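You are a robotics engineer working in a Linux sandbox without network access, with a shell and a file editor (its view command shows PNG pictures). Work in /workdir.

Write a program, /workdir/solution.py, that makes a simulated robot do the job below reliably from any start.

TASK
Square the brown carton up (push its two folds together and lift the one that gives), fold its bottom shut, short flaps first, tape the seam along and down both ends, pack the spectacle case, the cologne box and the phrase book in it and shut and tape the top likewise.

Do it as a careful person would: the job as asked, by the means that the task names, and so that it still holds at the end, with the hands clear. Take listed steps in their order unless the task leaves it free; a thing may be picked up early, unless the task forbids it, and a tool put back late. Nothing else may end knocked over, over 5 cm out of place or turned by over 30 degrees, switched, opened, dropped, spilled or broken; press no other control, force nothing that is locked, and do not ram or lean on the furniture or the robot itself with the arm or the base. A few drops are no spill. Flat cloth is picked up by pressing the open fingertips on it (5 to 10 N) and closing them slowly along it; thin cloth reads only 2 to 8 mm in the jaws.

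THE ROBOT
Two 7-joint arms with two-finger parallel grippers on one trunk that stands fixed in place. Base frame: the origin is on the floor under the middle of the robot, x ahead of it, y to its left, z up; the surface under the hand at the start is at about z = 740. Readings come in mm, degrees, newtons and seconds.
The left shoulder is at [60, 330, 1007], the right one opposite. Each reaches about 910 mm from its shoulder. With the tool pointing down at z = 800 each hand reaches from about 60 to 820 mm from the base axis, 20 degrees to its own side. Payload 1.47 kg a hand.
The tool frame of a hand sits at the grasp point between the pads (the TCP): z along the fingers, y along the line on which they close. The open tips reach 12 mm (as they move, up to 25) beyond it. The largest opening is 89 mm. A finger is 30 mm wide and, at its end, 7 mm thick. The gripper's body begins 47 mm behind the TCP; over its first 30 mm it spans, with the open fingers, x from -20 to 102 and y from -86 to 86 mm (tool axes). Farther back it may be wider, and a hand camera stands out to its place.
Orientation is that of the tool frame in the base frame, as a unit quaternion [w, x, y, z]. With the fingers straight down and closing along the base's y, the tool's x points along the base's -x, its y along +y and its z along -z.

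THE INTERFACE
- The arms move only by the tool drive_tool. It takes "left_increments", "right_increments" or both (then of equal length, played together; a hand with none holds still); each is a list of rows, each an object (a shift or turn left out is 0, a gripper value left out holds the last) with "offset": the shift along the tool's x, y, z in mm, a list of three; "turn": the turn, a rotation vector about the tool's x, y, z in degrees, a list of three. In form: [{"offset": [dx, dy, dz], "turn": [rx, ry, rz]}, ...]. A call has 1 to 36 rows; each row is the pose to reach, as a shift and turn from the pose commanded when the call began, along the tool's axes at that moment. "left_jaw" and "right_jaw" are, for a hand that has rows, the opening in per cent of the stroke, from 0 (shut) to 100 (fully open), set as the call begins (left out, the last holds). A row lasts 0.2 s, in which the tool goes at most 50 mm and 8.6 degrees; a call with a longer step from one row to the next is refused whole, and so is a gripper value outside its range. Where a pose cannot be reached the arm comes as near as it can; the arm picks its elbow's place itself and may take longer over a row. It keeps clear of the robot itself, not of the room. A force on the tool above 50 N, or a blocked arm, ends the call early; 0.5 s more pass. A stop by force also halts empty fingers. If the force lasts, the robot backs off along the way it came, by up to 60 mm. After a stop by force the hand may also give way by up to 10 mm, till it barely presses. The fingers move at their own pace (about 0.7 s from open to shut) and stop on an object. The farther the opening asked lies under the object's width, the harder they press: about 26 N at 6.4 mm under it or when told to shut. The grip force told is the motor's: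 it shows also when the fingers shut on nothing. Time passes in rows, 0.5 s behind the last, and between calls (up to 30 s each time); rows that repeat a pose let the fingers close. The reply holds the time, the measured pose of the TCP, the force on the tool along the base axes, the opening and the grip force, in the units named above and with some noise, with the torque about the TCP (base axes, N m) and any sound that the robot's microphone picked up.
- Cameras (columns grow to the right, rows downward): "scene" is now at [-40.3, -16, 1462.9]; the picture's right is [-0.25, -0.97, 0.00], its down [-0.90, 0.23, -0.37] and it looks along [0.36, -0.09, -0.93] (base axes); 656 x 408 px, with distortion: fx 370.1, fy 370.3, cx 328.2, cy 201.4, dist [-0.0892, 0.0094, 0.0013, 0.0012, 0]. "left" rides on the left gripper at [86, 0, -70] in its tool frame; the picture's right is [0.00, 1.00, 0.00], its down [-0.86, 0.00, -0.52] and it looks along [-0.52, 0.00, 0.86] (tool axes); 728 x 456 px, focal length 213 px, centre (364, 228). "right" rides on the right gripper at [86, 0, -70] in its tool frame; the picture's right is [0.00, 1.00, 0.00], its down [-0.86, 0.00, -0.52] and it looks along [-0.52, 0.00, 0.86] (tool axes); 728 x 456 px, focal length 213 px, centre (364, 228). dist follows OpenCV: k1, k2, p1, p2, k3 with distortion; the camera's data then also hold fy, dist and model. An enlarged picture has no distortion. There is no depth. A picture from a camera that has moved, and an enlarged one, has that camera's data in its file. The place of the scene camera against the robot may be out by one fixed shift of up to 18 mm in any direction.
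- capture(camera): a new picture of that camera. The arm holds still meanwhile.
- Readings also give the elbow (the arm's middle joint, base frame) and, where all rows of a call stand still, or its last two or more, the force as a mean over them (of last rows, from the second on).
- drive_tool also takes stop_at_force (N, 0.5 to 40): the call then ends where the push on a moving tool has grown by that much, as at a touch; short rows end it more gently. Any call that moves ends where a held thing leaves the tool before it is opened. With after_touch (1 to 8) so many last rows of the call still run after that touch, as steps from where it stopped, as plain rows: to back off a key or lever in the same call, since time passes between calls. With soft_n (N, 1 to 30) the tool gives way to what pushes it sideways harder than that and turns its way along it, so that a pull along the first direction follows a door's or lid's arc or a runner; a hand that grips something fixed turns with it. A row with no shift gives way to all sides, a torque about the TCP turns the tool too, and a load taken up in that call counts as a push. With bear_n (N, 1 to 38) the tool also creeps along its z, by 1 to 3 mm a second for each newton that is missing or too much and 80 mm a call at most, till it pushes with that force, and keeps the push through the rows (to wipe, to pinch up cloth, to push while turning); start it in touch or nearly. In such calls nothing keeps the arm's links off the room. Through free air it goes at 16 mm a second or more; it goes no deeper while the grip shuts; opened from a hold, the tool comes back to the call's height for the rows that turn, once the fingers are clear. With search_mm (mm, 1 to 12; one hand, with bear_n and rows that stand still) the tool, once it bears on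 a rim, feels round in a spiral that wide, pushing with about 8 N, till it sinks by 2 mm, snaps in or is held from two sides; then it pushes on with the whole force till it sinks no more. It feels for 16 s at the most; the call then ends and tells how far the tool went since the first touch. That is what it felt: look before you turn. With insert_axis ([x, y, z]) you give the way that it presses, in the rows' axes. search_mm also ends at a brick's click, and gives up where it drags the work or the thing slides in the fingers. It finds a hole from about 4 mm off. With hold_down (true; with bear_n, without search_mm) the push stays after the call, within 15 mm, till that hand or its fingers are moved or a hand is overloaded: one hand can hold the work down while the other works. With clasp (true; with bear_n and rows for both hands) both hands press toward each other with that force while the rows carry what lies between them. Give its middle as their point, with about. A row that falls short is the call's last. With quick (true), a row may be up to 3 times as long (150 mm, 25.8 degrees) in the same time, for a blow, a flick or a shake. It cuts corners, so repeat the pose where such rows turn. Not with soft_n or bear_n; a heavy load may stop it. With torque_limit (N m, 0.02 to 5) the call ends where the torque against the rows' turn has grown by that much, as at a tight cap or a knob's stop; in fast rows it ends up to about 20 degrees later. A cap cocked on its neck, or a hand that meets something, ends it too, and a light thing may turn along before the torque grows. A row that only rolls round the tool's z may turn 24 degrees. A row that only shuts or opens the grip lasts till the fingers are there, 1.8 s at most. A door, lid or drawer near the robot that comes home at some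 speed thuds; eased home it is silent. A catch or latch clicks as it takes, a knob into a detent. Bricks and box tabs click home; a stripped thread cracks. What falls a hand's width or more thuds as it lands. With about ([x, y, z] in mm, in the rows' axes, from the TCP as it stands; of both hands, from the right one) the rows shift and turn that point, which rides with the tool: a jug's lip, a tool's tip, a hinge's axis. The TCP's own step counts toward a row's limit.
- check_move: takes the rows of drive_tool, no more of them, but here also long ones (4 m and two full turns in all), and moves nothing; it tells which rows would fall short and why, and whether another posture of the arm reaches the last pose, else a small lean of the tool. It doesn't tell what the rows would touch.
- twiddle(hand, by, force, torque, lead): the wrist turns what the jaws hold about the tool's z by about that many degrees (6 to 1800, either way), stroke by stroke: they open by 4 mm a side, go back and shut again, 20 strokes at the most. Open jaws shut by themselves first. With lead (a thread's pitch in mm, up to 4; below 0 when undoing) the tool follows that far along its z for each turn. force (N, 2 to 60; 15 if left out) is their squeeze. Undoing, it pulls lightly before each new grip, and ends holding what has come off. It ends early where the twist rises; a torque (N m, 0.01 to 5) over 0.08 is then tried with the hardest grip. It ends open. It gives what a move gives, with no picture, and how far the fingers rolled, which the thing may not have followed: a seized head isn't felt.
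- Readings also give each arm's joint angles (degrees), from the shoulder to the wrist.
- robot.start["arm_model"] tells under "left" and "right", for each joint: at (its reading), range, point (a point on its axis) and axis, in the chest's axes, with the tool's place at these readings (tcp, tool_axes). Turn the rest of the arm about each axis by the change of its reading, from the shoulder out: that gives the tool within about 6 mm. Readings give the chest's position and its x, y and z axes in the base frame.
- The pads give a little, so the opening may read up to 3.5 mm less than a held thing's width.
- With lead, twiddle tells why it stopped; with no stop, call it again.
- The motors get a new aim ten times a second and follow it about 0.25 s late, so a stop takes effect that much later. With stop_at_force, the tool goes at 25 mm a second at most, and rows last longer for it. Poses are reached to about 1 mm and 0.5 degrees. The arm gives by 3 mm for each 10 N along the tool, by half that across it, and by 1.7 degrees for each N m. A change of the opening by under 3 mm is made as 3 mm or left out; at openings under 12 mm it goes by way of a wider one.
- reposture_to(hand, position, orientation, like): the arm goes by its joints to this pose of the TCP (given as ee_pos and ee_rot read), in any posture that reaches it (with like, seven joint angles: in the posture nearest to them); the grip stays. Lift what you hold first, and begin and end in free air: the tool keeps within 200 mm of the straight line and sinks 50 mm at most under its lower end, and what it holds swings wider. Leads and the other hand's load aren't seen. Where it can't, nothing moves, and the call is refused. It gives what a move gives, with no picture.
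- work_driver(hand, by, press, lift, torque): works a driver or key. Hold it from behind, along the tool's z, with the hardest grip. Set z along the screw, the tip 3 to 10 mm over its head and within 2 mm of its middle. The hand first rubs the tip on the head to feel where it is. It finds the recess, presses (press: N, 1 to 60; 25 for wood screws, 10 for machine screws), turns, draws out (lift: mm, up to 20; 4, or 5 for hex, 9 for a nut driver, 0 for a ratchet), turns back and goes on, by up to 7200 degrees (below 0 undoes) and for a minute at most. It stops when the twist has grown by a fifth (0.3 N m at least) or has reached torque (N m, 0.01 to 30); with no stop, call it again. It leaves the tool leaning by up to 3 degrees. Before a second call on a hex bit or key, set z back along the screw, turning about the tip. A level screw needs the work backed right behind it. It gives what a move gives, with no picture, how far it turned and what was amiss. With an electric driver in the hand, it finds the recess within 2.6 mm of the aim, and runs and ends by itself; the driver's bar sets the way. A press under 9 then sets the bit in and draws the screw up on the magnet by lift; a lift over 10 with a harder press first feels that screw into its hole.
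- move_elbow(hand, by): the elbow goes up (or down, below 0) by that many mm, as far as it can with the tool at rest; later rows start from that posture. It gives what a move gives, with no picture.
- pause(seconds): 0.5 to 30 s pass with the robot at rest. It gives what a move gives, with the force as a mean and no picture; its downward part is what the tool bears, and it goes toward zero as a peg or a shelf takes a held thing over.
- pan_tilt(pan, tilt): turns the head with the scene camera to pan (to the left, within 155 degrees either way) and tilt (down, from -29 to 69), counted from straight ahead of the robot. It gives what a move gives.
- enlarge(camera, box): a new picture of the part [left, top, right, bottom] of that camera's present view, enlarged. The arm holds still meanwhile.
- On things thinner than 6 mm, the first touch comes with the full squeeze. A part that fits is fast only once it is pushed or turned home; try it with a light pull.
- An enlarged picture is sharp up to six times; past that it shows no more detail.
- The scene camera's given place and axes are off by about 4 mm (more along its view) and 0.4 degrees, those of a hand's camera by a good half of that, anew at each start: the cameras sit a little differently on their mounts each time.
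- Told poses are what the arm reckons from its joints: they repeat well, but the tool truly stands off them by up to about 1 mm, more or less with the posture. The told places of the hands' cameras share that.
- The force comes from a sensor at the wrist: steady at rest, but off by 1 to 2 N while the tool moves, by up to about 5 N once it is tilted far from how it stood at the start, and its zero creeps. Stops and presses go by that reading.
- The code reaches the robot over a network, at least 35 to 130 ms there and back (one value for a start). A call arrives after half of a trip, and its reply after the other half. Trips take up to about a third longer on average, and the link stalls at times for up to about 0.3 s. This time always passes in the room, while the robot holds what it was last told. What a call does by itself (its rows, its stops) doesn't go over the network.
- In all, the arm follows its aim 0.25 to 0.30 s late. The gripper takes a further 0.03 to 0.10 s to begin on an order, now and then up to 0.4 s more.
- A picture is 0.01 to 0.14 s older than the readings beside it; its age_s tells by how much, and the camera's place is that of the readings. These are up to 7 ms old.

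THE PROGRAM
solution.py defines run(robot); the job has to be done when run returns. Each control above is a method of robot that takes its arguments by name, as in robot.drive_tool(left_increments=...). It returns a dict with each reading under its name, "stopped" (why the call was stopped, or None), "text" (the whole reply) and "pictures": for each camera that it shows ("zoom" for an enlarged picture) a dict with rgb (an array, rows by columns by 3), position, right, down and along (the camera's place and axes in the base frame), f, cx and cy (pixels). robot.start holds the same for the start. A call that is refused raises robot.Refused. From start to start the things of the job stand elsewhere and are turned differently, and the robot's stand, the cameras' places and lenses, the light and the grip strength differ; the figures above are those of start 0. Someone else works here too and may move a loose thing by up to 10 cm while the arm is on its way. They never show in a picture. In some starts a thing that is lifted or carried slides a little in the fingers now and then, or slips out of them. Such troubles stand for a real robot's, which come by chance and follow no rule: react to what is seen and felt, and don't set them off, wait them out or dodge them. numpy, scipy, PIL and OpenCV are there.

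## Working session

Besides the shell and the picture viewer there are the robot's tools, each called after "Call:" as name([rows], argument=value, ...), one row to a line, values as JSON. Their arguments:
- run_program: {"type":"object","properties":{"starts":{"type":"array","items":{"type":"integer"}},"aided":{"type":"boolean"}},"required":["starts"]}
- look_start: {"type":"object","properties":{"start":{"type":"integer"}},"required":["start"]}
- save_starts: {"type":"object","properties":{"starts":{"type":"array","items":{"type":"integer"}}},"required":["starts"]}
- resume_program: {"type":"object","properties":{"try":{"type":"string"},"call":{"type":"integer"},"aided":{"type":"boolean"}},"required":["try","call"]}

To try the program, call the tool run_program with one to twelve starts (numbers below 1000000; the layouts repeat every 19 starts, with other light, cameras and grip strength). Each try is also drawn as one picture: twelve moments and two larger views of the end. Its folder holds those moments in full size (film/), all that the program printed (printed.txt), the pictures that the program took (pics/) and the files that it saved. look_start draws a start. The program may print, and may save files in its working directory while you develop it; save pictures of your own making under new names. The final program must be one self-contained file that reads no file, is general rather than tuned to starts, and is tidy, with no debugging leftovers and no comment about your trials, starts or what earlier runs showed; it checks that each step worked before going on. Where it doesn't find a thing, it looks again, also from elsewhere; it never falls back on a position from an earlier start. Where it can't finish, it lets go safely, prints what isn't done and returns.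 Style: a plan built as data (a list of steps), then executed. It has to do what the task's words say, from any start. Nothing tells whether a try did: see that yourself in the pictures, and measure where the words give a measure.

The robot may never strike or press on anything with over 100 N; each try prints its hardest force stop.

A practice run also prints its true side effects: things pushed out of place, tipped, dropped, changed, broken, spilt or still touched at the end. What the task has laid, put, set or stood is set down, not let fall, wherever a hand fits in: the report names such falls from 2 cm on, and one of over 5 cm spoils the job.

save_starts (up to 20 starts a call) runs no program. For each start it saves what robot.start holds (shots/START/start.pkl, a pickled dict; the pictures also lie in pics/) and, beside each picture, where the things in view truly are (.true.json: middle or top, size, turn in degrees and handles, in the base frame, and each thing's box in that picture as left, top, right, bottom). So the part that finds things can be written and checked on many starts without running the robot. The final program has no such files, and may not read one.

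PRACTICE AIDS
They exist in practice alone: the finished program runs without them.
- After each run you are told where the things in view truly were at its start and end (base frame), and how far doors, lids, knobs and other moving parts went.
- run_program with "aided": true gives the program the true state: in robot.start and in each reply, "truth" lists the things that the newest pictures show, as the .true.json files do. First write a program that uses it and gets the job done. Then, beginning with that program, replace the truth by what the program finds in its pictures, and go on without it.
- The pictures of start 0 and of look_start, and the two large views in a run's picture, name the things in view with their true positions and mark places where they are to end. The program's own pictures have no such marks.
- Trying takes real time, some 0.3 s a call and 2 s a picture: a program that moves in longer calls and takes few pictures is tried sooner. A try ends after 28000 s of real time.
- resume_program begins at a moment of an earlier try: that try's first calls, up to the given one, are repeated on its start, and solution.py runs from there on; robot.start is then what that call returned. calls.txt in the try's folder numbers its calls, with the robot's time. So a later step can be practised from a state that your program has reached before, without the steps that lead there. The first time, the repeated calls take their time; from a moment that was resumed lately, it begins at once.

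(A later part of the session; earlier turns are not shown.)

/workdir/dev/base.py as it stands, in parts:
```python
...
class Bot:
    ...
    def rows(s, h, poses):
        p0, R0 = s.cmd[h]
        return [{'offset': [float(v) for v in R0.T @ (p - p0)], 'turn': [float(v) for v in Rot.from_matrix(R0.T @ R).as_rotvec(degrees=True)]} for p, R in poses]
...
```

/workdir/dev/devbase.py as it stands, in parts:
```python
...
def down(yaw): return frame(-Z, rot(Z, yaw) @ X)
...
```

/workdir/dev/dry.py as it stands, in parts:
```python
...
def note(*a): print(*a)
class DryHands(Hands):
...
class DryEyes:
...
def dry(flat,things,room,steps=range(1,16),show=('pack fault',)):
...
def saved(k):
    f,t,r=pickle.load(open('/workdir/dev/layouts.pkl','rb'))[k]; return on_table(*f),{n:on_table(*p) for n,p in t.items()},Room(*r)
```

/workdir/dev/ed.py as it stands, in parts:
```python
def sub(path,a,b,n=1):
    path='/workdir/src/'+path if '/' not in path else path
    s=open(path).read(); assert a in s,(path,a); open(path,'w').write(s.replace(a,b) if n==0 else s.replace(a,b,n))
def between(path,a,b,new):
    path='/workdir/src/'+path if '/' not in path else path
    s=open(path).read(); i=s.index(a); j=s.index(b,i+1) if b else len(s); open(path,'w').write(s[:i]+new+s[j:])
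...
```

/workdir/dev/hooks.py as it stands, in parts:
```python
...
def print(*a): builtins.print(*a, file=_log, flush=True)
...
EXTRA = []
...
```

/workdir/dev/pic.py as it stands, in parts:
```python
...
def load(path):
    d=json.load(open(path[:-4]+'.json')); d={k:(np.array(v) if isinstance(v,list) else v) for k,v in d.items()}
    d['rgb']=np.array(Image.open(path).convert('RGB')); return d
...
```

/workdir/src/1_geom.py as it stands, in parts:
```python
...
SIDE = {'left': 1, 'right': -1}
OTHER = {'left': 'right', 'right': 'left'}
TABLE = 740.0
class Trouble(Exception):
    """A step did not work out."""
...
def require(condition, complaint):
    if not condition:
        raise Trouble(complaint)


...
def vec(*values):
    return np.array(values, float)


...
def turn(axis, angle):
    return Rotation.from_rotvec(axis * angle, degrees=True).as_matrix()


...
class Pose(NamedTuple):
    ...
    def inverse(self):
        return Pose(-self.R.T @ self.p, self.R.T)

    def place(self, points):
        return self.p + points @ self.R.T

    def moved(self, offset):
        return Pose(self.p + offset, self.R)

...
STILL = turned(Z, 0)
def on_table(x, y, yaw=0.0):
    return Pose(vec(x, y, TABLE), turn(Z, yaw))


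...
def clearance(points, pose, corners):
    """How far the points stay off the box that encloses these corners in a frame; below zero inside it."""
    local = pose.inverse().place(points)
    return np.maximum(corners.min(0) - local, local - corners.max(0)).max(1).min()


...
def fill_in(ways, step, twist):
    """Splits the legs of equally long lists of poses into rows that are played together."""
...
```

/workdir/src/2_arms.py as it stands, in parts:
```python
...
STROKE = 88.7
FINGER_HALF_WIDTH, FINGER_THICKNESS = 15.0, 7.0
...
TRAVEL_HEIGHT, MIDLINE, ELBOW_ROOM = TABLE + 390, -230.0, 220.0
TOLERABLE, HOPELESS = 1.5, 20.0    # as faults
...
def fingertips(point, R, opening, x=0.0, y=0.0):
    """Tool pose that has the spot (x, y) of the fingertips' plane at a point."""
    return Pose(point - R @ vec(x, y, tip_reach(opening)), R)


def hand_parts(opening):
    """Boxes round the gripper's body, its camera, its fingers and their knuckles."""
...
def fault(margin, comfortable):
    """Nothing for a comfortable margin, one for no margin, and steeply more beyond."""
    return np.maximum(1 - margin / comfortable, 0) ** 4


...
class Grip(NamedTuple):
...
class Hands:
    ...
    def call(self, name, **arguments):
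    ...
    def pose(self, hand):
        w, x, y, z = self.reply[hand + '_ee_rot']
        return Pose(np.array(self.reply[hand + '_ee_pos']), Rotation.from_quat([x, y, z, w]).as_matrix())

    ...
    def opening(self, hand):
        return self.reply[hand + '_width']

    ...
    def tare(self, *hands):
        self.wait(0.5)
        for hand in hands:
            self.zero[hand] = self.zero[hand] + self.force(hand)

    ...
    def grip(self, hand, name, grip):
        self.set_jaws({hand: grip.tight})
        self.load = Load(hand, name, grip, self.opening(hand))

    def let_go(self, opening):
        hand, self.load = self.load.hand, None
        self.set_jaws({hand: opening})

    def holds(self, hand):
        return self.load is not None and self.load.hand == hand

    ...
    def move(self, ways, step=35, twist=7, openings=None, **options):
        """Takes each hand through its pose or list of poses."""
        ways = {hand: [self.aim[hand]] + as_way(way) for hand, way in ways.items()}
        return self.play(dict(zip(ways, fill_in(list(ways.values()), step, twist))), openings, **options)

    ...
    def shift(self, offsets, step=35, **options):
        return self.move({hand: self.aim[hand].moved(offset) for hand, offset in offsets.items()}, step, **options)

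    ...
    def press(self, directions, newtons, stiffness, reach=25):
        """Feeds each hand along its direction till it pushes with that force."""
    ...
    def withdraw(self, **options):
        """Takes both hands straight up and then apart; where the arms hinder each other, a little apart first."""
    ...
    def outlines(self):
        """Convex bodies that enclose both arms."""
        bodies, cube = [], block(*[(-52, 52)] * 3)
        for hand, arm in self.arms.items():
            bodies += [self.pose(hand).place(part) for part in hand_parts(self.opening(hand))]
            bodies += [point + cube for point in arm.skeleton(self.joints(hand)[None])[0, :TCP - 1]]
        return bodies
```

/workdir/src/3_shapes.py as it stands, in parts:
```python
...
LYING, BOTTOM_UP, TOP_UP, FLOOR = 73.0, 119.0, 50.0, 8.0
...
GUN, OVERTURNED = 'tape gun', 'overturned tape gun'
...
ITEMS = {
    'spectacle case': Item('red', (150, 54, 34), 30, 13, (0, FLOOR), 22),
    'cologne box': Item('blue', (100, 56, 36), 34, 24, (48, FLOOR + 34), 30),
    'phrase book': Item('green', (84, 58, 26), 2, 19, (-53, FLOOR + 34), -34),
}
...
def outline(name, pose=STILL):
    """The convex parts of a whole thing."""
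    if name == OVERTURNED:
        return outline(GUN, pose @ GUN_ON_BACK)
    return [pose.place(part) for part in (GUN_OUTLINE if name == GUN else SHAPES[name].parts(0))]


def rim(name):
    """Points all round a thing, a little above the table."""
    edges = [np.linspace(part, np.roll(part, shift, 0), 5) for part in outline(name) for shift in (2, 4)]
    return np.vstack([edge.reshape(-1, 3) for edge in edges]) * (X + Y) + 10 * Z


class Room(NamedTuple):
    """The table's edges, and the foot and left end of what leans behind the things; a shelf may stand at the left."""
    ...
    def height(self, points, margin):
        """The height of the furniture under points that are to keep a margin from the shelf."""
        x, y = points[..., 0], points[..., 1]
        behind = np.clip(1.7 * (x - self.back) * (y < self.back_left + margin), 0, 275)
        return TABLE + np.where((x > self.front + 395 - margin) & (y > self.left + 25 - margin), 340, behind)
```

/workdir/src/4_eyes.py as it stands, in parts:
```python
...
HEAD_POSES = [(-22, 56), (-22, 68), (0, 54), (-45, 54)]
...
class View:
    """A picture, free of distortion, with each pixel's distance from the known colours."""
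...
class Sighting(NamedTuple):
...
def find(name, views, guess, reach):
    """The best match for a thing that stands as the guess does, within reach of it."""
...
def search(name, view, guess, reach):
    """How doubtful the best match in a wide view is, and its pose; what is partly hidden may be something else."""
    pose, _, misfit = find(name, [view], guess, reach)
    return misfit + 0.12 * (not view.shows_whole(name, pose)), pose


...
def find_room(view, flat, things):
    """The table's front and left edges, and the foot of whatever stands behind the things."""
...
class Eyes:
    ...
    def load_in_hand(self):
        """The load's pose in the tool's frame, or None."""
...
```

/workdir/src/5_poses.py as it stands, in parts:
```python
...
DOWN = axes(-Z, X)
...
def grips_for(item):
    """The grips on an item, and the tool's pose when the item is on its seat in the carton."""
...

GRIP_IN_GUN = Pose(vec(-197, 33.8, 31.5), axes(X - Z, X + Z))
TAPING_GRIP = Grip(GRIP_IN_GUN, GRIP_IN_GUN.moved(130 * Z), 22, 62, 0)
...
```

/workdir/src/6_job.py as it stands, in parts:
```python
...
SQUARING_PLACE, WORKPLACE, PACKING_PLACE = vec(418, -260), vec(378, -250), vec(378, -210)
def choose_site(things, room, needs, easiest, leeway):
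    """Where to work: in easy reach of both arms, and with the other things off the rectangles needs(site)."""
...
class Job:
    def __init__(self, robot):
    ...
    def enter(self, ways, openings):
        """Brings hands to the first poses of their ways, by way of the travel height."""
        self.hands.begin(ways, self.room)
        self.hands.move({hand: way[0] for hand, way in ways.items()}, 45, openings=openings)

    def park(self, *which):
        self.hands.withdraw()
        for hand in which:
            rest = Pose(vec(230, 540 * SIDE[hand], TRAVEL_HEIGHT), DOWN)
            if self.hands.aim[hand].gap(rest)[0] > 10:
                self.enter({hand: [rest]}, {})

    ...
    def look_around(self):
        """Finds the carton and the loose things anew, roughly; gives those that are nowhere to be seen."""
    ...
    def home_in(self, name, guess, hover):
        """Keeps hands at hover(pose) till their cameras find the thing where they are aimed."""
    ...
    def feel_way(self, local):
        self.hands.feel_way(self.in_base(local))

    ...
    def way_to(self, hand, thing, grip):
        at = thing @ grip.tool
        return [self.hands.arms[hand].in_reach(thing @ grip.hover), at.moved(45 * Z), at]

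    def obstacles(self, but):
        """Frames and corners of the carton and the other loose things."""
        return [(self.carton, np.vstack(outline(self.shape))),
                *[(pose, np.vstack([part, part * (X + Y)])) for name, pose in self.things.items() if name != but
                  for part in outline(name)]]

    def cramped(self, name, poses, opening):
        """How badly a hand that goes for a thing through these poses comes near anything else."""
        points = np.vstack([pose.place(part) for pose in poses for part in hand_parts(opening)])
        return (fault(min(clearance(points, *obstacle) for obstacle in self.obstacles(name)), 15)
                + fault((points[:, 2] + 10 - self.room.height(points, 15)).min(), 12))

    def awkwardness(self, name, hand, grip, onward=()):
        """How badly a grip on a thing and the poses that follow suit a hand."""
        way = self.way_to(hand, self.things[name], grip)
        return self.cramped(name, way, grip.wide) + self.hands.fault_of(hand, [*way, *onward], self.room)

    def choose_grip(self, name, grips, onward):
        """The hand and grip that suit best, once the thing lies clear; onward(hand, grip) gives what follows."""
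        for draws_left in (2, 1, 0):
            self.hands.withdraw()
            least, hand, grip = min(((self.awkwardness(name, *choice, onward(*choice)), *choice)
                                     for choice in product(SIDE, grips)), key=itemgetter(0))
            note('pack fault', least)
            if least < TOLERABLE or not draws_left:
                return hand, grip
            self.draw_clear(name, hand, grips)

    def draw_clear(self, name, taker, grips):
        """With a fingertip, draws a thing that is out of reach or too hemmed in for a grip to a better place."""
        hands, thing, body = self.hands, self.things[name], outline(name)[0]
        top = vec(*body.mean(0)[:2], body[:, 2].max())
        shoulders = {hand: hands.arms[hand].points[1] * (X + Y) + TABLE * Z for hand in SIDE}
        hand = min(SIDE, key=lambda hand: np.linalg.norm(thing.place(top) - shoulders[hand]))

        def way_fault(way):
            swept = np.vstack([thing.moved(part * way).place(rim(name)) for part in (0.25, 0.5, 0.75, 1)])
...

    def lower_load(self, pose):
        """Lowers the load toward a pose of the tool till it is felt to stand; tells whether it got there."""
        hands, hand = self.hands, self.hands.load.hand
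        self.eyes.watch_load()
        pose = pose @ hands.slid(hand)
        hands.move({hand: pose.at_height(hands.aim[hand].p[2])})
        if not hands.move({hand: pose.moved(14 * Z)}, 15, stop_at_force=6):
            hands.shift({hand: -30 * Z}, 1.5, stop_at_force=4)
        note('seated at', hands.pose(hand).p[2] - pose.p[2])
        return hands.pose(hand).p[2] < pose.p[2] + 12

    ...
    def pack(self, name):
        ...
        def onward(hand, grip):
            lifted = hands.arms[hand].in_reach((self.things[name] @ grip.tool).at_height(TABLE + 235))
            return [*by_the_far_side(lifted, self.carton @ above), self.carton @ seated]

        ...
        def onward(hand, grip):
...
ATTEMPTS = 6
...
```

```bash
cd /workdir; cat > /tmp/t4.py <<'E'
exec(open('/workdir/dev/dry.py').read())
st=json.load(open('/workdir/runs/072_start134/state11.json')); job=Job(FakeRobot); job.hands=DryHands()
job.things={n:on_table(*v) for n,v in st['things'].items()}; job.room=Room(*st['room']); job.carton=on_table(*st['carton']); job.shape='flared'
grips,seated=grips_for(ITEMS['phrase book'])
for g in grips:
    way=job.way_to('left',job.things['phrase book'],g); print(way[0].p,way[0].yaw,job.cramped('phrase book',way,g.wide))
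    for part in hand_parts(g.wide): P=way[0].place(part); print('  ',P[np.argmax(np.minimum(P[:,0]-595,P[:,1]-345))])
E
python3 /tmp/t4.py; for r in runs/0{58,64,67,72}_*; do s=${r##*start}; echo "$((s%19)) $(grep -m1 ' room' $r/log.txt)"; done | sort -n | awk '{printf "%s  |", $0} NR%3==0{print ""}'; grep -m5 "see " runs/072_start134/log.txt
```

```text
[563.1 271.8 878.7] -21.7786202479561 0.0
   [612.7 312.3 946.7]
   [630.9 266.3 983.7]
   [534.  244.7 900.7]
   [534.2 242.5 933.7]
   [566.6 326.4 900.7]
   [608.8 343.  933.7]
[611.4 252.5 878.7] 158.2213797520439 310496.63933470595
   [603.4 316.  946.7]
   [558.5 295.2 983.7]
   [614.9 307.1 900.7]
   [627.4 335.5 933.7]
   [582.3 225.4 900.7]
   [582.5 223.2 933.7]
0    room [195.7 216.2 651.7  53. ]  |0    room [206.7 216.4 671.7  56. ]  |0    room [214.3 225.3 679.3  50. ]  |
1    room [195.2 339.4 654.2 152. ]  |1    room [204.4 334.7 660.4 146. ]  |1    room [210.8 322.5 672.8 128. ]  |
2    room [ 268.3  127.   733.3 -112. ]  |2    room [ 270.1  121.3  738.1 -112. ]  |2    room [258.  135.8 717.  -94. ]  |
3    room [250.  278.4 664.  125. ]  |3    room [255.5 288.9 675.5 134. ]  |3    room [258.4 271.8 678.4 116. ]  |
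4    room [ 202.   116.3  679.  -175. ]  |4    room [ 210.6  128.9  690.6 -163. ]  |4    room [ 215.8  112.5  701.8 -184. ]  |
5    room [194.  218.1 644.  146. ]  |6    room [ 313.5  176.1  781.5 -178. ]  |7    room [217.1 164.2 673.1  23. ]  |
8    room [205.5 238.  616.5 -49. ]  |8    room [208.7 243.4 616.7 -40. ]  |9    room [307.  230.6 772.  -46. ]  |
10    room [279.1 286.8 720.1 149. ]  |11    room [299.6 164.9 686.6 -25. ]  |12    room [263.  291.4 749.   92. ]  |
12    room [263.5 280.9 755.5  80. ]  |13    room [241.7 287.8 655.7 -43. ]  |13    room [251.2 279.4 677.2 -64. ]  |
14    room [246.5 176.6 696.5 -25. ]  |14    room [255.6 161.6 714.6 -37. ]  |15    room [304.9 222.  724.9  -4. ]  |
15    room [313.3 219.6 733.3  -7. ]  |16    room [209.7 217.1 671.7 119. ]  |16    room [215.8 217.9 656.8 119. ]  |
16    room [220.6 237.1 688.6 137. ]  |17    room [298.6 275.4 664.6  47. ]  |17    room [306.3 271.6 672.3  47. ]  |
17    room [316.6 295.8 676.6  68. ]  |18    room [198.  216.7 504.  -25. ]  |18    room [214.9 222.7 526.9 -22. ]  |
18    room [215.2 219.  527.2 -25. ]  |   see flat [s] at [ 393.4 -105.7] -0.4 bend 2 misfit 0.02 moved 137 err [3.9 4.3] -0.4
   see tape gun [s] at [ 619.3 -475. ] 9.4 bend 0 misfit 0.02 moved 298
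   see spectacle case [s] at [375.8 243.9] -1.2 bend 0 misfit 0.05 moved 480 err [5.8 8.9] 0.8
   see cologne box [s] at [599.  152.4] -6.4 bend -0 misfit 0.02 moved 410 err [15.  10.4] 3.6
   see phrase book [s] at [587.3 262.2] -21.8 bend 0 misfit 0.02 moved 511 err [ 8.3 10.2] 1.2
```

```bash
cd /workdir; cat > /tmp/t5.py <<'E'
import glob,re,numpy as np
from collections import defaultdict
D=defaultdict(list)
for f in sorted(glob.glob('runs/0[67]*/log.txt')):
    if int(f[5:8])<64: continue
    name=None; last=None; tc=None
    for l in open(f):
        if l.startswith('=='): name=re.search(r'pack the (\w+)',l); name=name and name[1]; last=None
        if not name: continue
        m=re.search(r'see flared \[([lr])\].*err \[(.*)\] (\S+)',l)
        if m: last=(m[1],*map(float,m[2].split()),float(m[3]))
        m=re.search(r'inhand.*true centre \[(.*)\]',l)
        if m: tc=list(map(float,m[1].split()))
        if l.startswith('seated at') and last: D[name,last[0]].append([*last[1:],*tc[:2],float(l.split()[-1])]); last=None
np.set_printoptions(precision=1,suppress=True,linewidth=170)
for k,v in sorted(D.items()): v=np.array(v); print(k,len(v),'mean',v.mean(0),'sd',v.std(0),'min',v.min(0),'max',v.max(0))
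E
python3 /tmp/t5.py
```

```text
('cologne', 'l') 6 mean [ -1.6   2.3  -0.2 -17.5   0.3   2.3] sd [1.3 1.6 0.2 1.6 0.2 2.6] min [ -3.6  -0.6  -0.6 -20.6  -0.   -0.5] max [  0.8   4.4   0.1 -15.5   0.5   7.3]
('cologne', 'r') 27 mean [ -0.1   0.9  -0.2 -18.2  -0.    5.6] sd [ 2.   2.3  0.3  2.1  0.4 23.4] min [ -4.9  -3.2  -0.9 -21.8  -1.   -3.2] max [  3.    4.7   0.4 -14.4   0.7 124.3]
('phrase', 'l') 12 mean [ -1.5  -1.1  -0.6 -19.9  -0.    1.6] sd [1.8 2.9 0.7 1.6 0.6 2.5] min [ -5.3  -8.2  -1.6 -22.2  -0.8  -1.8] max [  1.7   4.2   0.6 -15.8   1.3   6.1]
('phrase', 'r') 20 mean [ -1.4  -0.1  -0.4 -20.9   0.    1.1] sd [1.6 2.4 0.5 1.6 0.4 1.3] min [ -4.1  -3.6  -1.1 -23.7  -1.   -0.8] max [  2.8   3.7   0.7 -17.9   0.8   3.3]
('spectacle', 'l') 20 mean [-1.7  1.6 -0.1 19.4  0.   3.2] sd [1.9 1.6 0.3 5.1 0.4 1. ] min [-5.2 -2.4 -0.9 11.9 -0.8  1.2] max [ 1.   4.3  0.5 26.8  0.6  4.8]
('spectacle', 'r') 12 mean [-1.6 -0.2 -0.1 18.4  0.   3.3] sd [1.7 2.1 0.4 3.7 0.4 1.1] min [-4.4 -3.3 -0.7 15.  -0.9  1.5] max [ 1.4  3.8  0.5 27.   0.6  4.7]
```

```bash
cd /workdir; dev/do <<'E'
sub(S,"24, (48, FLOOR + 34), 30)","24, (46, FLOOR + 34), 30)")
sub(E,"""        self.hands = hands

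    def view(self, camera, hidden=()):
        return View(self.hands.call('capture', camera=camera)['pictures'][camera], [*self.hands.outlines(), *hidden])
""","""        self.hands = hands
        self.offsets = dict.fromkeys(['scene', *SIDE], np.zeros(3))    # of the cameras from their told places

    def view(self, camera, hidden=()):
        picture = self.hands.call('capture', camera=camera)['pictures'][camera]
        return View(picture, self.offsets[camera], [*self.hands.outlines(), *hidden])
""")
sub(E,"""    def __init__(self, picture, hidden):
        rgb, f = np.asarray(picture['rgb'], np.uint8), picture['f']
        self.camera = Pose(vec(*picture['position']), np.array([picture['right'], picture['down'], picture['along']]).T)
""","""    def __init__(self, picture, offset, hidden):
        rgb, f = np.asarray(picture['rgb'], np.uint8), picture['f']
        self.camera = Pose(offset + picture['position'], np.array([picture[way] for way in ('right', 'down', 'along')]).T)
""")
between(J,"    def viewpoints(self):","    def look_around(self):",'''    def overhead_view(self, hand):
        lookout = Pose(vec(470, MIDLINE + 230 * SIDE[hand], TRAVEL_HEIGHT), turn(Y, -30) @ DOWN)
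        self.enter({hand: [lookout]}, {hand: STROKE})
        return self.eyes.view(hand)

    def viewpoints(self):
        """Views of the table from the head, and then from high over each half."""
        self.park(*SIDE)
        for pan, tilt in HEAD_POSES:
            self.hands.call('pan_tilt', pan=pan, tilt=tilt)
            yield self.eyes.view('scene')
        yield from map(self.overhead_view, SIDE)

''')
between(J,"    def survey(self):","    def home_in(",'''    def align_head(self):
        """Works out how far the head's camera is off its told place, from things that a hand's camera sees too."""
        self.look_around()
        view, rough = self.overhead_view('left'), self.things
        errors = [find(name, [view], rough[name], 50).pose.p - rough[name].p for name in ITEMS]
        self.eyes.offsets['scene'] = self.eyes.offsets['scene'] + np.median(errors, 0)

    def survey(self):
        unseen = self.look_around()
        require(not unseen, 'nowhere to be seen: ' + ', '.join(unseen))
        self.room = find_room(next(self.viewpoints()), self.carton, self.things)

''')
sub(J,"[job.survey]","[job.align_head, job.survey]")
E
cat dev/ed.py; grep -n "def align_head" -B3 -A16 src/6_job.py; awk 'length>120{print FILENAME": "FNR}' src/*.py; grep -n "View(" dev/*.py | head
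```

```text
def sub(path,a,b,n=1):
    path='/workdir/src/'+path if '/' not in path else path
    s=open(path).read(); assert a in s,(path,a); open(path,'w').write(s.replace(a,b) if n==0 else s.replace(a,b,n))
def between(path,a,b,new):
    path='/workdir/src/'+path if '/' not in path else path
    s=open(path).read(); i=s.index(a); j=s.index(b,i+1) if b else len(s); open(path,'w').write(s[:i]+new+s[j:])
G,A,S,E,P,J='1_geom.py','2_arms.py','3_shapes.py','4_eyes.py','5_poses.py','6_job.py'
71-        self.carton, self.things = poses.pop(self.shape), poses
72-        return [name for name in doubts if doubts[name] == ROUGH_FIT]
73-
74:    def align_head(self):
75-        """Works out how far the head's camera is off its told place, from things that a hand's camera sees too."""
76-        self.look_around()
77-        view, rough = self.overhead_view('left'), self.things
78-        errors = [find(name, [view], rough[name], 50).pose.p - rough[name].p for name in ITEMS]
79-        self.eyes.offsets['scene'] = self.eyes.offsets['scene'] + np.median(errors, 0)
80-
81-    def survey(self):
82-        unseen = self.look_around()
83-        require(not unseen, 'nowhere to be seen: ' + ', '.join(unseen))
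84-        self.room = find_room(next(self.viewpoints()), self.carton, self.things)
85-
86-    def home_in(self, name, guess, hover):
87-        """Keeps hands at hover(pose) till their cameras find the thing where they are aimed."""
88-        for _ in range(4):
89-            sighting = find(name, self.eyes.look(hover(guess)), guess, 140)
90-            require(sighting.misfit < ROUGH_FIT, f'"{name}" is not where it was seen')
src/4_eyes.py: 17
dev/dry.py:50:    st=pickle.load(open(f'/workdir/shots/{k}/start.pkl','rb')); h=fake_hands(st); V=[View(st['pictures'][c],h.outlines()) for c in('scene','left','right')]
dev/survey_test.py:4:    st=int(d.split('start')[1]); p=load(sorted(glob.glob(d+'/pics/*scene.png'))[1]); v=View(p,[]); t0=time.time()
dev/t_flip.py:8:    v=View(d,[]); guess=on_table(600,-600)
dev/t_inhand.py:10:        v=View(pic,[tool.place(q) for q in parts]); G=tool@GRIP_IN_GUN.inverse(); loc=lambda P:G.inverse().place(np.array(P))
dev/t_over.py:5:    p,b,l,s=shot(r,t); v=View(p,b); wide=l['reach']>200; guess=on_table(*l['guess'])
dev/t_survey.py:6:    v=View(p,b); g=on_table(450,MIDLINE)
dev/t_tape.py:15:        V.append(View(p,[tool.place(block((-45, 31), (-56, 56), (-68, -46)))]))
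```

```bash
cd /workdir; dev/do <<'E'
sub(E,"View(picture, self.offsets[camera], [*self.hands.outlines(), *hidden])","View(picture, [*self.hands.outlines(), *hidden], self.offsets[camera])")
sub(E,"def __init__(self, picture, offset, hidden):","def __init__(self, picture, hidden, offset=0):")
sub(E,"""        self.camera = Pose(offset + picture['position'], np.array([picture[way] for way in ('right', 'down', 'along')]).T)
""","""        self.camera = Pose(vec(*picture['position']) + offset,
                           np.column_stack([picture['right'], picture['down'], picture['along']]))
""")
E
cat > dev/t_moved.py <<'E'
"""kinematic Monte Carlo of packing with one item displaced: reports hits on furniture / things and hopeless postures"""
exec(open('/workdir/dev/dry.py').read())
import builtins
from multiprocessing import Pool
TRUE={0:(200,220),1:(200,320)}
class Watch(DryHands):
    hits=None
    def play(s,rows,openings=None,**o):
        s.w=getattr(s,'w',{'left':STROKE,'right':STROKE}); s.w.update(openings or {})
        for h,ps in rows.items():
            P=np.vstack([p.place(part) for p in ps for part in hand_parts(s.load.grip.width if s.holds(h) else s.w[h])])
            d=(s.job.room.height(P,0)-P[:,2]); d=d[s.job.room.height(P,0)>TABLE+1]
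            if len(d) and d.max()>0: s.hits.add(s.where+':room')
            c=min(clearance(P,*ob) for ob in s.job.obstacles(s.name)[0 if s.where!='pack' else 1:]or[(STILL,np.zeros((1,3)))])
            if c<-2 and s.where!='pack': s.hits.add(s.where+':thing')
        super().play(rows,openings,**o)
def trial(a):
    global require,note,find
    k,seed=a; f,t,r=saved(k); rng=np.random.default_rng(seed*100+k); names=list(ITEMS); i=rng.integers(3); n=names[i]
    site=choose_site(t,r,lambda site:[(site,(118,135))],PACKING_PLACE,(40,65))
    job=Job(FakeRobot); job.hands=h=Watch(); h.job=job; h.hits=set(); h.name=n; job.eyes=DryEyes(h); job.carton,job.room,job.shape=site,r,'flared'
    job.things={m:p for m,p in t.items() if m==GUN or m in names[i:]}
    for _ in range(50):
        p=t[n].moved(turn(Z,rng.uniform(0,360))@X*rng.uniform(60,100)); R=p.place(rim(n))
        if R[:,0].min()>r.front and R[:,1].max()<r.left and (r.height(R,0)<=TABLE+1).all() and min(clearance(R,*ob) for ob in job.obstacles(n))>5: break
    else: return
    job.things[n]=p; notes=[]; note=lambda *a:notes.append(round(float(a[1]),1)) if a[0]=='pack fault' else None
    require=lambda c,t:h.hits.add('hopeless') if not c and 'cannot get' in t else None; find=lambda n,v,g,r:Sighting(g,0,0)
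    for m in('draw_clear','take'):
        def wrap(f,m):
            def g(*a):
                h.where=m; f(*a); h.where='pack'
            return g
        setattr(job,m,wrap(getattr(job,m),m))
    h.where='pack'; job.pack(n)
    return k,seed,n[:6],(p.p[:2]-vec(r.front,r.left)).astype(int),p.p[:2].astype(int),int(p.yaw),notes,round(float(max(h.log)),1),sorted(h.hits)
if __name__=='__main__':
    A=[(k,s) for k in range(19) for s in range(int(sys.argv[1]))] if ',' not in sys.argv[1] else [tuple(map(int,a.split(','))) for a in sys.argv[1:]]
    R=[r for r in Pool().map(trial,A,1) if r]; bad=[r for r in R if r[-1] or r[-2]>3 or r[-3][-1]>1.5]
    for r in (bad if len(R)>40 else R): builtins.print(*r)
    builtins.print(len(R),'trials',len(bad),'bad',sum(len(r[-3])>1 for r in R),'with draws')
E
nproc; time OMP_NUM_THREADS=1 python3 dev/t_moved.py 10
```

```text
2
7 3 phrase [ 315 -209] [522 -38] 139 [0.2] 0.2 ['take:thing']
7 6 phrase [ 292 -209] [499 -39] 139 [1.0] 0.2 ['take:thing']
10 0 phrase [407 -50] [657 218] -105 [33.4, 0.1] 0.1 ['draw_clear:room']
11 6 phrase [499 -57] [812 121] 83 [2735.1, 1.0] 151.5 ['draw_clear:room', 'hopeless']
12 6 phrase [403 -43] [654 234] 173 [310496.8, 0.2] 193.9 ['draw_clear:room', 'hopeless']
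12 8 phrase [385 -53] [635 225] 173 [310496.8, 0.1] 0.1 ['draw_clear:room']
14 6 phrase [430 -71] [684 116] 116 [136.7, 0.1] 0.1 ['draw_clear:room']
190 trials 7 bad 14 with draws
real	1m23.340s
user	2m42.319s
sys	0m1.233s
```

```bash
cd /workdir; dev/do <<'E'
between(J,"    def draw_clear(self, name, taker, grips):","    def lower_load(",'''    def way_out_of_straits(self, name, taker, grips):
        """The shift over the table after which a thing is best to take."""
        thing, shoulder = self.things[name], self.hands.arms[taker].points[1] * (X + Y) + TABLE * Z

        def way_fault(way):
            swept = np.vstack([thing.moved(part * way).place(rim(name)) for part in (0.25, 0.5, 0.75, 1)])
            end = thing.moved(way)
            x, y, _ = end.place(top_of(name))
            reach = np.linalg.norm((end @ grips[0].tool).p - shoulder)
            return (fault(min(clearance(swept, *obstacle) for obstacle in self.obstacles(name)), 15)
                    + min(self.cramped(name, self.way_to(taker, end, grip), grip.wide + 30) for grip in grips)
                    + fault(min(720 - reach, reach - 220), 150)
                    + fault(min(x - self.room.front, self.room.left - y) - 30, 60))

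        return min((turn(Z, angle) @ X * length for angle in range(0, 360, 20) for length in (60, 100)), key=way_fault)

    def draw_clear(self, name, way):
        """With a fingertip, draws a thing that is out of reach or too hemmed in for a grip to a better place."""
        hands, thing = self.hands, self.things[name]
        _, hand, touch = self.best_grip(name, touches(name, thing), lambda _, touch: [thing.moved(way) @ touch.tool])
        _, above, at = self.reach_for(name, hand, touch, [thing.moved(way) @ touch.tool])
        hands.feel_way({hand: [above, at.moved(6 * Z)]})
        hands.press({hand: -Z}, 6 if name in ITEMS else 14, 3.5)
        hands.shift({hand: way}, 6)
        self.things[name] = self.things[name].moved(way)
        hands.move({hand: self.way_to(hand, self.things[name], touch)[1::-1]}, 10)
        self.aim_at(name, hand, touch)

    def aim_at(self, name, hand, grip):
        self.things[name] = self.home_in(name, self.things[name], lambda seen: {hand: self.way_to(hand, seen, grip)[0]})

    def reach_for(self, name, hand, grip, onward):
        """Takes a hand over a thing, in a posture that also suits the onward poses; gives the way down."""
        self.park(OTHER[hand])
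        self.enter({hand: [*self.way_to(hand, self.things[name], grip), *onward]}, {hand: grip.wide})
        self.aim_at(name, hand, grip)
        self.hands.tare(hand)
        return self.way_to(hand, self.things[name], grip)

    def take(self, name, hand, grip, onward=()):
        """Grips a thing and lifts it a little."""
        hands = self.hands
        way = self.reach_for(name, hand, grip, onward)
        hands.feel_way({hand: way[1:]})
        hands.grip(hand, name, grip)
        seen = hands.load.first_seen = self.eyes.load_in_hand() or grip.tool.inverse()
        if abs((seen @ grip.tool).p[0]) > 14 or abs(hands.opening(hand) - grip.width) > 4.5:
            hands.let_go(grip.wide)
            raise Trouble(f'the {name} is not well in the fingers')
        self.places.setdefault(name, self.things[name])
        hands.move({hand: way[1]}, 15)

''')
between(J,"    def choose_grip(self, name, grips, onward):","    def way_out_of_straits(",'''    def best_grip(self, name, grips, onward):
        """The least awkwardness, and the hand and grip that have it; onward(hand, grip) gives what follows."""
        self.hands.withdraw()
        return min(((self.awkwardness(name, *choice, onward(*choice)), *choice) for choice in product(SIDE, grips)),
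                   key=itemgetter(0))

    def choose_grip(self, name, grips, onward):
        """The hand and grip that suit best, once the thing lies clear."""
        for draws_left in (2, 1, 0):
            least, hand, grip = self.best_grip(name, grips, onward)
            note('pack fault', least)
            if least < TOLERABLE or not draws_left:
                return hand, grip
            self.draw_clear(name, self.way_out_of_straits(name, hand, grips))

''')
sub(J,"way_out_of_straits","way_to_better_place",0)
sub(S,"def rim(name):",'''def top_of(name):
    body = outline(name)[0]
    return vec(*body.mean(0)[:2], body[:, 2].max())


def rim(name):''')
sub(P,"GRIP_IN_GUN = Pose(",'''def touches(name, thing):
    """Ways of setting the shut fingers on top of a thing that lies so, as grips."""
    tools = [fingertips(top_of(name), turn(Z, heading - thing.yaw) @ turn(Y, -lean) @ DOWN, 0, -FINGER_HALF_WIDTH)
             for heading in range(-90, 91, 45) for lean in (0, 35)]
    return [Grip(tool, tool @ STILL.moved(-110 * Z), 0, 0, 0) for tool in tools]


GRIP_IN_GUN = Pose(''')
E
awk 'length>120{print FILENAME": "FNR}' src/*.py; time OMP_NUM_THREADS=1 python3 dev/t_moved.py 10
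```

```text
7 3 phrase [ 315 -209] [522 -38] 139 [0.2] 0.2 ['take:thing']
7 6 phrase [ 292 -209] [499 -39] 139 [1.0] 0.2 ['take:thing']
190 trials 2 bad 14 with draws
real	1m38.745s
user	3m11.178s
sys	0m1.243s
```

```bash
cd /workdir; sed -i "s/if c<-2 and s.where!='pack': s.hits.add(s.where+':thing')/if c<-2 and s.where!='pack': s.hits.add(s.where+':thing'); len(sys.argv[1])>2 and builtins.print(h,ps[0].p,ps[-1].p,int(ps[0].yaw),c,s.job.carton.p,[round(clearance(P,*ob)) for ob in s.job.obstacles(s.name)])/" dev/t_moved.py; python3 dev/t_moved.py 7,3 7,6
```

```text
right [513.  -51.2 867.9] [484.7 -26.6 768.7] 139 -11.992787931000322 [ 380. -220.  740.] [-12, 411, 481]
right [536.1 -50.7 867.9] [507.8 -26.1 768.7] 139 -11.458789043859639 [ 380. -220.  740.] [-11, 411, 481]
7 3 phrase [ 315 -209] [522 -38] 139 [0.2] 0.2 ['take:thing']
7 6 phrase [ 292 -209] [499 -39] 139 [1.0] 0.2 ['take:thing']
2 trials 2 bad 0 with draws
```

```bash
cd /workdir; dev/do <<'E'
between(J,"    def cramped(self","        return (fault(min(clearance(points",'''    def cramped(self, name, way, opening):
        """How badly a hand that goes this way for a thing comes near anything else."""
        poses = way[:1] + fill_in([way], 30, 30)[0]
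        points = np.vstack([pose.place(part) for pose in poses for part in hand_parts(opening)])
''')
E
OMP_NUM_THREADS=1 python3 dev/t_moved.py 14; dev/build quiet from=72:11 s=132 to=12
```

```text
266 trials 0 bad 24 with draws
resume 072_start132 372
```

Call:
resume_program(try="072_start132", call=372, aided=true)

```text
start 132: the program ran to its end; ended at 909 s after 112 calls; force stops 0; side effects: none; picture: runs/073_start132/film.png
truly, at the start (base frame, mm): brown carton middle [339.0, -163.0, 742.0], turned -81.0 degrees; spectacle case middle [340.0, 138.0, 757.0], turned 8.0 degrees; brown carton inside top [297.0, -169.0, 813.0], turned -81.0 degrees; cologne box middle [351.0, 33.0, 758.0], turned -78.0 degrees; phrase book middle [655.0, 81.0, 753.0], turned 138.0 degrees; brown carton back top flap middle [443.0, -288.0, 751.0], turned to 0.0 degrees (shut 90.0, open 0.0); carton leaflet middle [650.0, -222.0, 873.0], turned -100.0 degrees; brown carton back wall middle [360.0, -301.0, 751.0], turned to 178.0 degrees (shut 90.0, open 0.0); brown carton front top flap middle [421.0, -150.0, 742.0], turned to 0.0 degrees (shut 90.0, open 0.0); brown carton back bottom flap middle [277.0, -314.0, 751.0], turned to 0.0 degrees (shut 90.0, open 0.0); brown carton left top flap middle [412.0, -116.0, 748.0], turned to 0.0 degrees (shut 90.0, open 0.0); brown carton left wall middle [333.0, -128.0, 748.0], turned to 2.0 degrees (shut 90.0, open 0.0); brown carton front bottom flap middle [256.0, -176.0, 742.0], turned to 0.0 degrees (shut 90.0, open 0.0); brown carton left bottom flap middle [254.0, -140.0, 748.0], turned to 0.0 degrees (shut 90.0, open 0.0); grey paperback book middle [730.0, 370.0, 1055.0], turned -84.0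 degrees; front half of the grey paperback book middle [730.0, 370.0, 1064.0], turned to -0.0 degrees (shut 0.0, open 180.0)
truly, at the end (base frame, mm): brown carton middle [456.0, -209.0, 790.0], turned -88.0 degrees; spectacle case middle [385.0, -207.0, 764.0], turned -88.0 degrees; cologne box middle [381.0, -165.0, 799.0], turned -178.0 degrees; phrase book middle [384.0, -268.0, 794.0], turned -179.0 degrees; brown carton right top flap middle [387.0, -320.0, 870.0], turned to 0.1 degrees (shut 90.0, open 0.0); brown carton back top flap middle [288.0, -219.0, 864.0], turned to -43.3 degrees (shut 90.0, open 0.0); brown carton front top flap middle [480.0, -208.0, 864.0], turned to -42.9 degrees (shut 90.0, open 0.0); brown carton left top flap middle [381.0, -107.0, 870.0], turned to 0.0 degrees (shut 90.0, open 0.0); brown carton right wall middle [387.0, -320.0, 790.0], turned to 87.8 degrees (shut 90.0, open 0.0); brown carton back wall middle [312.0, -218.0, 790.0], turned to 92.2 degrees (shut 90.0, open 0.0); brown carton left wall middle [381.0, -107.0, 790.0], turned to 87.8 degrees (shut 90.0, open 0.0); brown carton right bottom flap middle [385.0, -285.0, 746.0], turned to 90.1 degrees (shut 90.0, open 0.0); brown carton back bottom flap middle [348.0, -217.0, 742.0], turned to 90.4 degrees (shut 90.0, open 0.0); brown carton front bottom flap middle [420.0, -210.0, 742.0], turned to 90.3 degrees (shut 90.0, open 0.0); brown carton left bottom flap middle [383.0, -142.0, 746.0], turned to 90.0 degrees (shut 90.0, open 0.0); carton leaflet middle [650.0, -222.0, 873.0], turned -100.0 degrees
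truly, parts that move: brown carton back top flap turns from 90 (shut) to 0 (open) degrees: 0 at the start, -87 to 2 on the way, -43.3 at the end; brown carton back wall turns from 90 (shut) to 0 (open) degrees: 178 at the start, 53.3 to 178 on the way, 92.2 at the end; brown carton front top flap turns from 90 (shut) to 0 (open) degrees: 0 at the start, -86.4 to 1.8 on the way, -42.9 at the end; brown carton back bottom flap turns from 90 (shut) to 0 (open) degrees: 0 at the start, -1.5 to 90.6 on the way, 90.4 at the end; brown carton left top flap turns from 90 (shut) to 0 (open) degrees: 0 at the start, 0 to 0 on the way, 0 at the end; brown carton left wall turns from 90 (shut) to 0 (open) degrees: 2 at the start, 2 to 126.7 on the way, 87.8 at the end; brown carton front bottom flap turns from 90 (shut) to 0 (open) degrees: 0 at the start, -1.5 to 90.5 on the way, 90.3 at the end; brown carton left bottom flap turns from 90 (shut) to 0 (open) degrees: 0 at the start, 0 to 162.2 on the way, 90 at the end
```

```bash
cd /workdir; cut -c1-150 runs/073_start132/log.txt; cat dev/x_flip.py dev/x_drop.py
```

```text
== 11 pack the phrase book call 372 t 690
pack fault 253.33048004750998
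   374 r q [-23  -7   8 112  14  42 -22] fault 0.10
   see phrase book [r] at [654.7  79.4] 48.5 bend 2 misfit 0.03 moved 23 err [-0.3 -1.6] 0.5
   see phrase book [r] at [654.4  79.6] 48.2 bend 0 misfit 0.02 moved 0 err [-0.6 -1.4] 0.2
   see phrase book [r] at [565.8 111.5] 24.5 bend 0 misfit 0.02 moved 6 err [-0.2 -0.5] -0.5
   see phrase book [r] at [564.8 111.6] 24.2 bend 0 misfit 0.03 moved 1 err [-1.2 -0.4] -0.8
pack fault 0.12829165991289843
   397 r q [  0   5 -14  84   1  90 -38] fault 0.13
   see phrase book [r] at [567.3 110.7] 24.6 bend 0 misfit 0.03 moved 3 err [ 1.3 -1.3] -0.4
   at ['pack:1552', 'take:1420', 'feel_way:408', 'require:36'] call 404
Could not pack the phrase book: something is in the way.
   406 r q [-32 -39 -11 122  -7  95 -41] fault 0.08
   see flared [s] at [ 411.1 -227.5] -0.9 bend -3 misfit 0.08 moved 34
   see tape gun [s] at [ 686.8 -623. ] 12.2 bend -0 misfit 0.02 moved 32
   see phrase book [s] at [668.9  62.8] 21.6 bend 0 misfit 0.02 moved 112 err [22.9 -6.2] 0.6
   see flared [s] at [ 412.6 -228.9] -1.1 bend -1 misfit 0.08 moved 36
   see flared [s] at [ 411.8 -228.5] -0.7 bend -2 misfit 0.07 moved 35
   see flared [s] at [ 408.4 -227.2] 0.0 bend -0 misfit 0.08 moved 31
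   418 l q [ 41  -7   4 107 -24  60  55] fault 0.15
   see flared [l] at [ 377.5 -213.4] 2.0 bend -2 misfit 0.05 moved 6 err [-6.5  0.1] 0.0
   423 r q [-27 -30   4 129  16  54 -29] fault 0.06
   see flared [r] at [ 378.6 -211.6] 1.1 bend -3 misfit 0.06 moved 4 err [-5.4  1.9] -0.9
area 0.0
pack fault 109452.34602906067
   431 l q [-15 -42 -20 122 -13  97 -33] fault 0.14
   435 r q [-21  -9   5 113  14  42 -22] fault 0.04
   see phrase book [r] at [645.6  67.5] 21.3 bend -0 misfit 0.03 moved 24 err [-0.4 -1.5] 0.3
   see phrase book [r] at [645.   68.6] 20.7 bend -0 misfit 0.03 moved 1 err [-1.  -0.4] -0.3
   see phrase book [r] at [553.1 101.3] 12.8 bend -0 misfit 0.02 moved 2 err [-0.9 -0.7] -0.2
   see phrase book [r] at [553.1 101.5] 12.8 bend 0 misfit 0.03 moved 0 err [-0.9 -0.5] -0.2
pack fault 0.11512634267614388
   461 r q [  5   2 -20  87   0  90 -27] fault 0.12
   see phrase book [r] at [554.  101.2] 13.1 bend 1 misfit 0.02 moved 1 err [ 0.  -0.8] 0.1
   inhand phrase book [-3.9  1.4  1.5] 1.5 misfit 1.00 true centre [-19.7  -0.6  16.1]
   see flared [r] at [ 385.7 -215.7] 1.3 bend -4 misfit 0.08 moved 8 err [ 1.7 -2.2] -0.7
   inhand phrase book [-2.7  2.3  2.8] 6.3 misfit 0.03 true centre [-19.    0.1  20.4]
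seated at -0.9504826131276332
area 0.9397677193632553
   peek  wall 87 87 B 90 90 90 90 T 0 0 -42 -43 [456, -209, 790] -88 90
def gunpeek(job, tag):
    r = job.hands.call('capture', camera='scene'); t = [t for t in r.get('truth') or [] if 'gun' in t['name']]
    r = job.hands.call('capture', camera='right'); t += [t for t in r.get('truth') or [] if 'gun' in t['name']]
    h = job.hands
    print('   gun', tag, *([t[0]['centre'], t[0]['yaw'], t[0]['tilt'], 'in tool', h.pose('right').inverse().place(np.array(t[0]['centre']))] if t else []), 'F', h.force('right'), 'w', h.opening('right'), h.pose('right').p)
peek = lambda job, tag='': gunpeek(job, tag)
def exp(job):
    job.places[GUN] = job.things[GUN]; job.shape = 'bottom folded'; print('home', job.places[GUN].p, job.places[GUN].yaw)
    job.recover()
EXTRA.append(exp)
import random
_play = Hands.play; _rng = random.Random()
BUDGET = {'gun': _rng.uniform(0, 5000), 'item': _rng.uniform(0, 2400)}
def _play2(self, rows, openings=None, **options):
    load = self.load; kind = load and ('gun' if load.name == GUN else 'item' if load.name in ITEMS else None)
    if kind in BUDGET and load.hand in rows and load.first_seen:
        way = [self.aim[load.hand]] + rows[load.hand]
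        for i, (a, b) in enumerate(zip(way, way[1:])):
            BUDGET[kind] -= a.gap(b)[0]
            if BUDGET[kind] < 0:
                del BUDGET[kind]
                _play(self, {h: r[:i + 1] for h, r in rows.items()}, openings, **options)
                print('INJECT', load.name, 'at', self.aim[load.hand].p.astype(int), 'call', Hands.n + 2)
                self.set_jaws({load.hand: load.opening + 7}); self.set_jaws({load.hand: load.grip.tight})
                return _play(self, {h: r[i:] for h, r in rows.items()}, None, **options)
    return _play(self, rows, openings, **options)
Hands.play = _play2
```

```bash
cd /workdir; cat > dev/x_draw.py <<'E'
def exp(job):
    for name, way in ((GUN, vec(-60, 0, 0)), (GUN, vec(60, -30, 0)), ('spectacle case', vec(0, -60, 0)), ('phrase book', vec(-60, -30, 0)), ('cologne box', vec(100, 0, 0))):
        before = job.things[name]; job.draw_clear(name, way); print('DRAWN', name, job.things[name].p - before.p, job.things[name].yaw - before.yaw)
EXTRA.append(exp); ATTEMPTS = 1
E
dev/build quiet from=72:4 s=134 to=4 extra=dev/x_draw.py
```

```text
resume 072_start134 130
```

Call:
resume_program(try="072_start134", call=130, aided=true)

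```text
start 134: the program ran to its end; ended at 438 s after 101 calls; force stops 0; side effects: none; picture: runs/074_start134/film.png
truly, at the start (base frame, mm): brown carton middle [390.0, -40.0, 742.0], turned -90.0 degrees; spectacle case middle [370.0, 235.0, 757.0], turned -2.0 degrees; brown carton inside top [348.0, -40.0, 813.0], turned -90.0 degrees; cologne box middle [584.0, 142.0, 758.0], turned -100.0 degrees; phrase book middle [579.0, 252.0, 753.0], turned -113.0 degrees; brown carton back wall middle [390.0, -180.0, 751.0], turned to 178.0 degrees (shut 90.0, open 0.0); brown carton left wall middle [390.0, -5.0, 748.0], turned to 2.0 degrees (shut 90.0, open 0.0); brown carton back bottom flap middle [306.0, -180.0, 751.0], turned to 0.0 degrees (shut 90.0, open 0.0); brown carton front bottom flap middle [306.0, -40.0, 742.0], turned to 0.0 degrees (shut 90.0, open 0.0); brown carton left bottom flap middle [310.0, -5.0, 748.0], turned to 0.0 degrees (shut 90.0, open 0.0); brown carton back top flap middle [474.0, -180.0, 751.0], turned to 0.0 degrees (shut 90.0, open 0.0); brown carton front top flap middle [474.0, -40.0, 742.0], turned to 0.0 degrees (shut 90.0, open 0.0); brown carton left top flap middle [470.0, -5.0, 748.0], turned to 0.0 degrees (shut 90.0, open 0.0); grey paperback book middle [730.0, 470.0, 1055.0], turned -84.0 degrees; carton leaflet middle [759.0, -110.0, 873.0], turned -90.0 degrees
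truly, at the end (base frame, mm): brown carton middle [317.0, -213.0, 859.0], turned -93.0 degrees; spectacle case middle [369.0, 175.0, 757.0], turned -2.0 degrees; cologne box middle [683.0, 141.0, 758.0], turned -97.0 degrees; phrase book middle [521.0, 223.0, 753.0], turned -120.0 degrees; carton leaflet middle [759.0, -110.0, 873.0], turned -90.0 degrees; brown carton left wall middle [394.0, -113.0, 859.0], turned to 87.5 degrees (shut 90.0, open 0.0); brown carton left top flap middle [394.0, -113.0, 779.0], turned to 0.0 degrees (shut 90.0, open 0.0); brown carton left bottom flap middle [391.0, -148.0, 899.0], turned to 96.7 degrees (shut 90.0, open 0.0); brown carton back wall middle [460.0, -227.0, 859.0], turned to 92.5 degrees (shut 90.0, open 0.0); brown carton back bottom flap middle [431.0, -225.0, 928.0], turned to 53.4 degrees (shut 90.0, open 0.0); brown carton back top flap middle [458.0, -227.0, 775.0], turned to 1.9 degrees (shut 90.0, open 0.0); brown carton front bottom flap middle [345.0, -214.0, 929.0], turned to 52.5 degrees (shut 90.0, open 0.0)
truly, parts that move: brown carton back wall turns from 90 (shut) to 0 (open) degrees: 178 at the start, 53 to 178 on the way, 92.5 at the end; brown carton left wall turns from 90 (shut) to 0 (open) degrees: 2 at the start, 2 to 127 on the way, 87.5 at the end; brown carton back bottom flap turns from 90 (shut) to 0 (open) degrees: 0 at the start, -0.7 to 90.6 on the way, 53.4 at the end; brown carton front bottom flap turns from 90 (shut) to 0 (open) degrees: 0 at the start, -0.4 to 89.3 on the way, 52.5 at the end; brown carton left bottom flap turns from 90 (shut) to 0 (open) degrees: 0 at the start, 0 to 162.4 on the way, 96.7 at the end; brown carton back top flap turns from 90 (shut) to 0 (open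) degrees: 0 at the start, 0 to 4.1 on the way, 1.9 at the end; brown carton front top flap turns from 90 (shut) to 0 (open) degrees: 0 at the start, -1.1 to 0.3 on the way, -0.4 at the end; brown carton left top flap turns from 90 (shut) to 0 (open) degrees: 0 at the start, 0 to 0 on the way, 0 at the end
```

```bash
cd /workdir; cut -c1-150 runs/074_start134/log.txt
```

```text
== 98 extra call 130 t 260
   132 l q [-25 -40 -15 123  -9  96 -38] fault 0.17
   136 r q [-10   1  -4  88   0  90  74] fault 0.06
   see tape gun [r] at [ 613.9 -471. ] 10.2 bend -0 misfit 0.03 moved 7 err [ 1.8 -0.6] 0.2
   see tape gun [r] at [ 554.4 -470.2] 10.0 bend -0 misfit 0.02 moved 1 err [ 2.4 -0.4] -0.0
DRAWN tape gun [-64.8   4.8   0. ] 0.5884857058132589
   153 r q [-11 -11  -4 102  -1  89  73] fault 0.00
   see tape gun [r] at [ 554.3 -470.3] 10.1 bend 0 misfit 0.02 moved 0 err [ 2.2 -0.6] 0.1
   see tape gun [r] at [ 611.2 -497.8] 10.4 bend 2 misfit 0.03 moved 4 err [ 2.  -0.9] 0.4
DRAWN tape gun [ 56.8 -27.5   0. ] 0.3906074869948064
   170 r q [-10 -24  -6 113  -2  90  27] fault 0.05
   see spectacle case [r] at [369.2 235.3] -3.6 bend 11 misfit 0.10 moved 11 err [-0.8  0.3] -1.6
   see spectacle case [r] at [368.1 176.4] -4.5 bend 7 misfit 0.11 moved 2 err [-0.9  1.4] -2.5
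DRAWN spectacle case [ -7.7 -67.5   0. ] -3.2763071384328732
   190 r q [ -4 -25 -11 128   6  42 -19] fault 0.08
   see phrase book [r] at [577.5 253. ] -23.4 bend 0 misfit 0.04 moved 13 err [-1.5  1. ] -0.4
   see phrase book [r] at [519.4 223.4] -30.2 bend 0 misfit 0.04 moved 2 err [-1.6  0.4] 0.8
   see phrase book [r] at [519.1 223.9] -30.4 bend -0 misfit 0.04 moved 1 err [-1.9  0.9] 0.6
DRAWN phrase book [-68.1 -38.3   0. ] -8.641749031241876
   211 r q [  0 -23 -15 126   3  42 -17] fault 0.04
   see cologne box [r] at [581.1 143.4] -10.9 bend -8 misfit 0.09 moved 20 err [-2.9  1.4] -1.9
   see cologne box [r] at [580.9 142.2] -8.6 bend 0 misfit 0.08 moved 1 err [-3.1  0.2] 0.4
   see cologne box [r] at [680.5 141.3] -6.8 bend 1 misfit 0.06 moved 1 err [-2.5  0.3] 0.2
DRAWN cologne box [ 81.5 -11.1   0. ] -0.4079051736461201
   peek  wall 87 ? B 96 ? 52 53 T 0 ? ? 1 [317, -213, 859] -93 90
```

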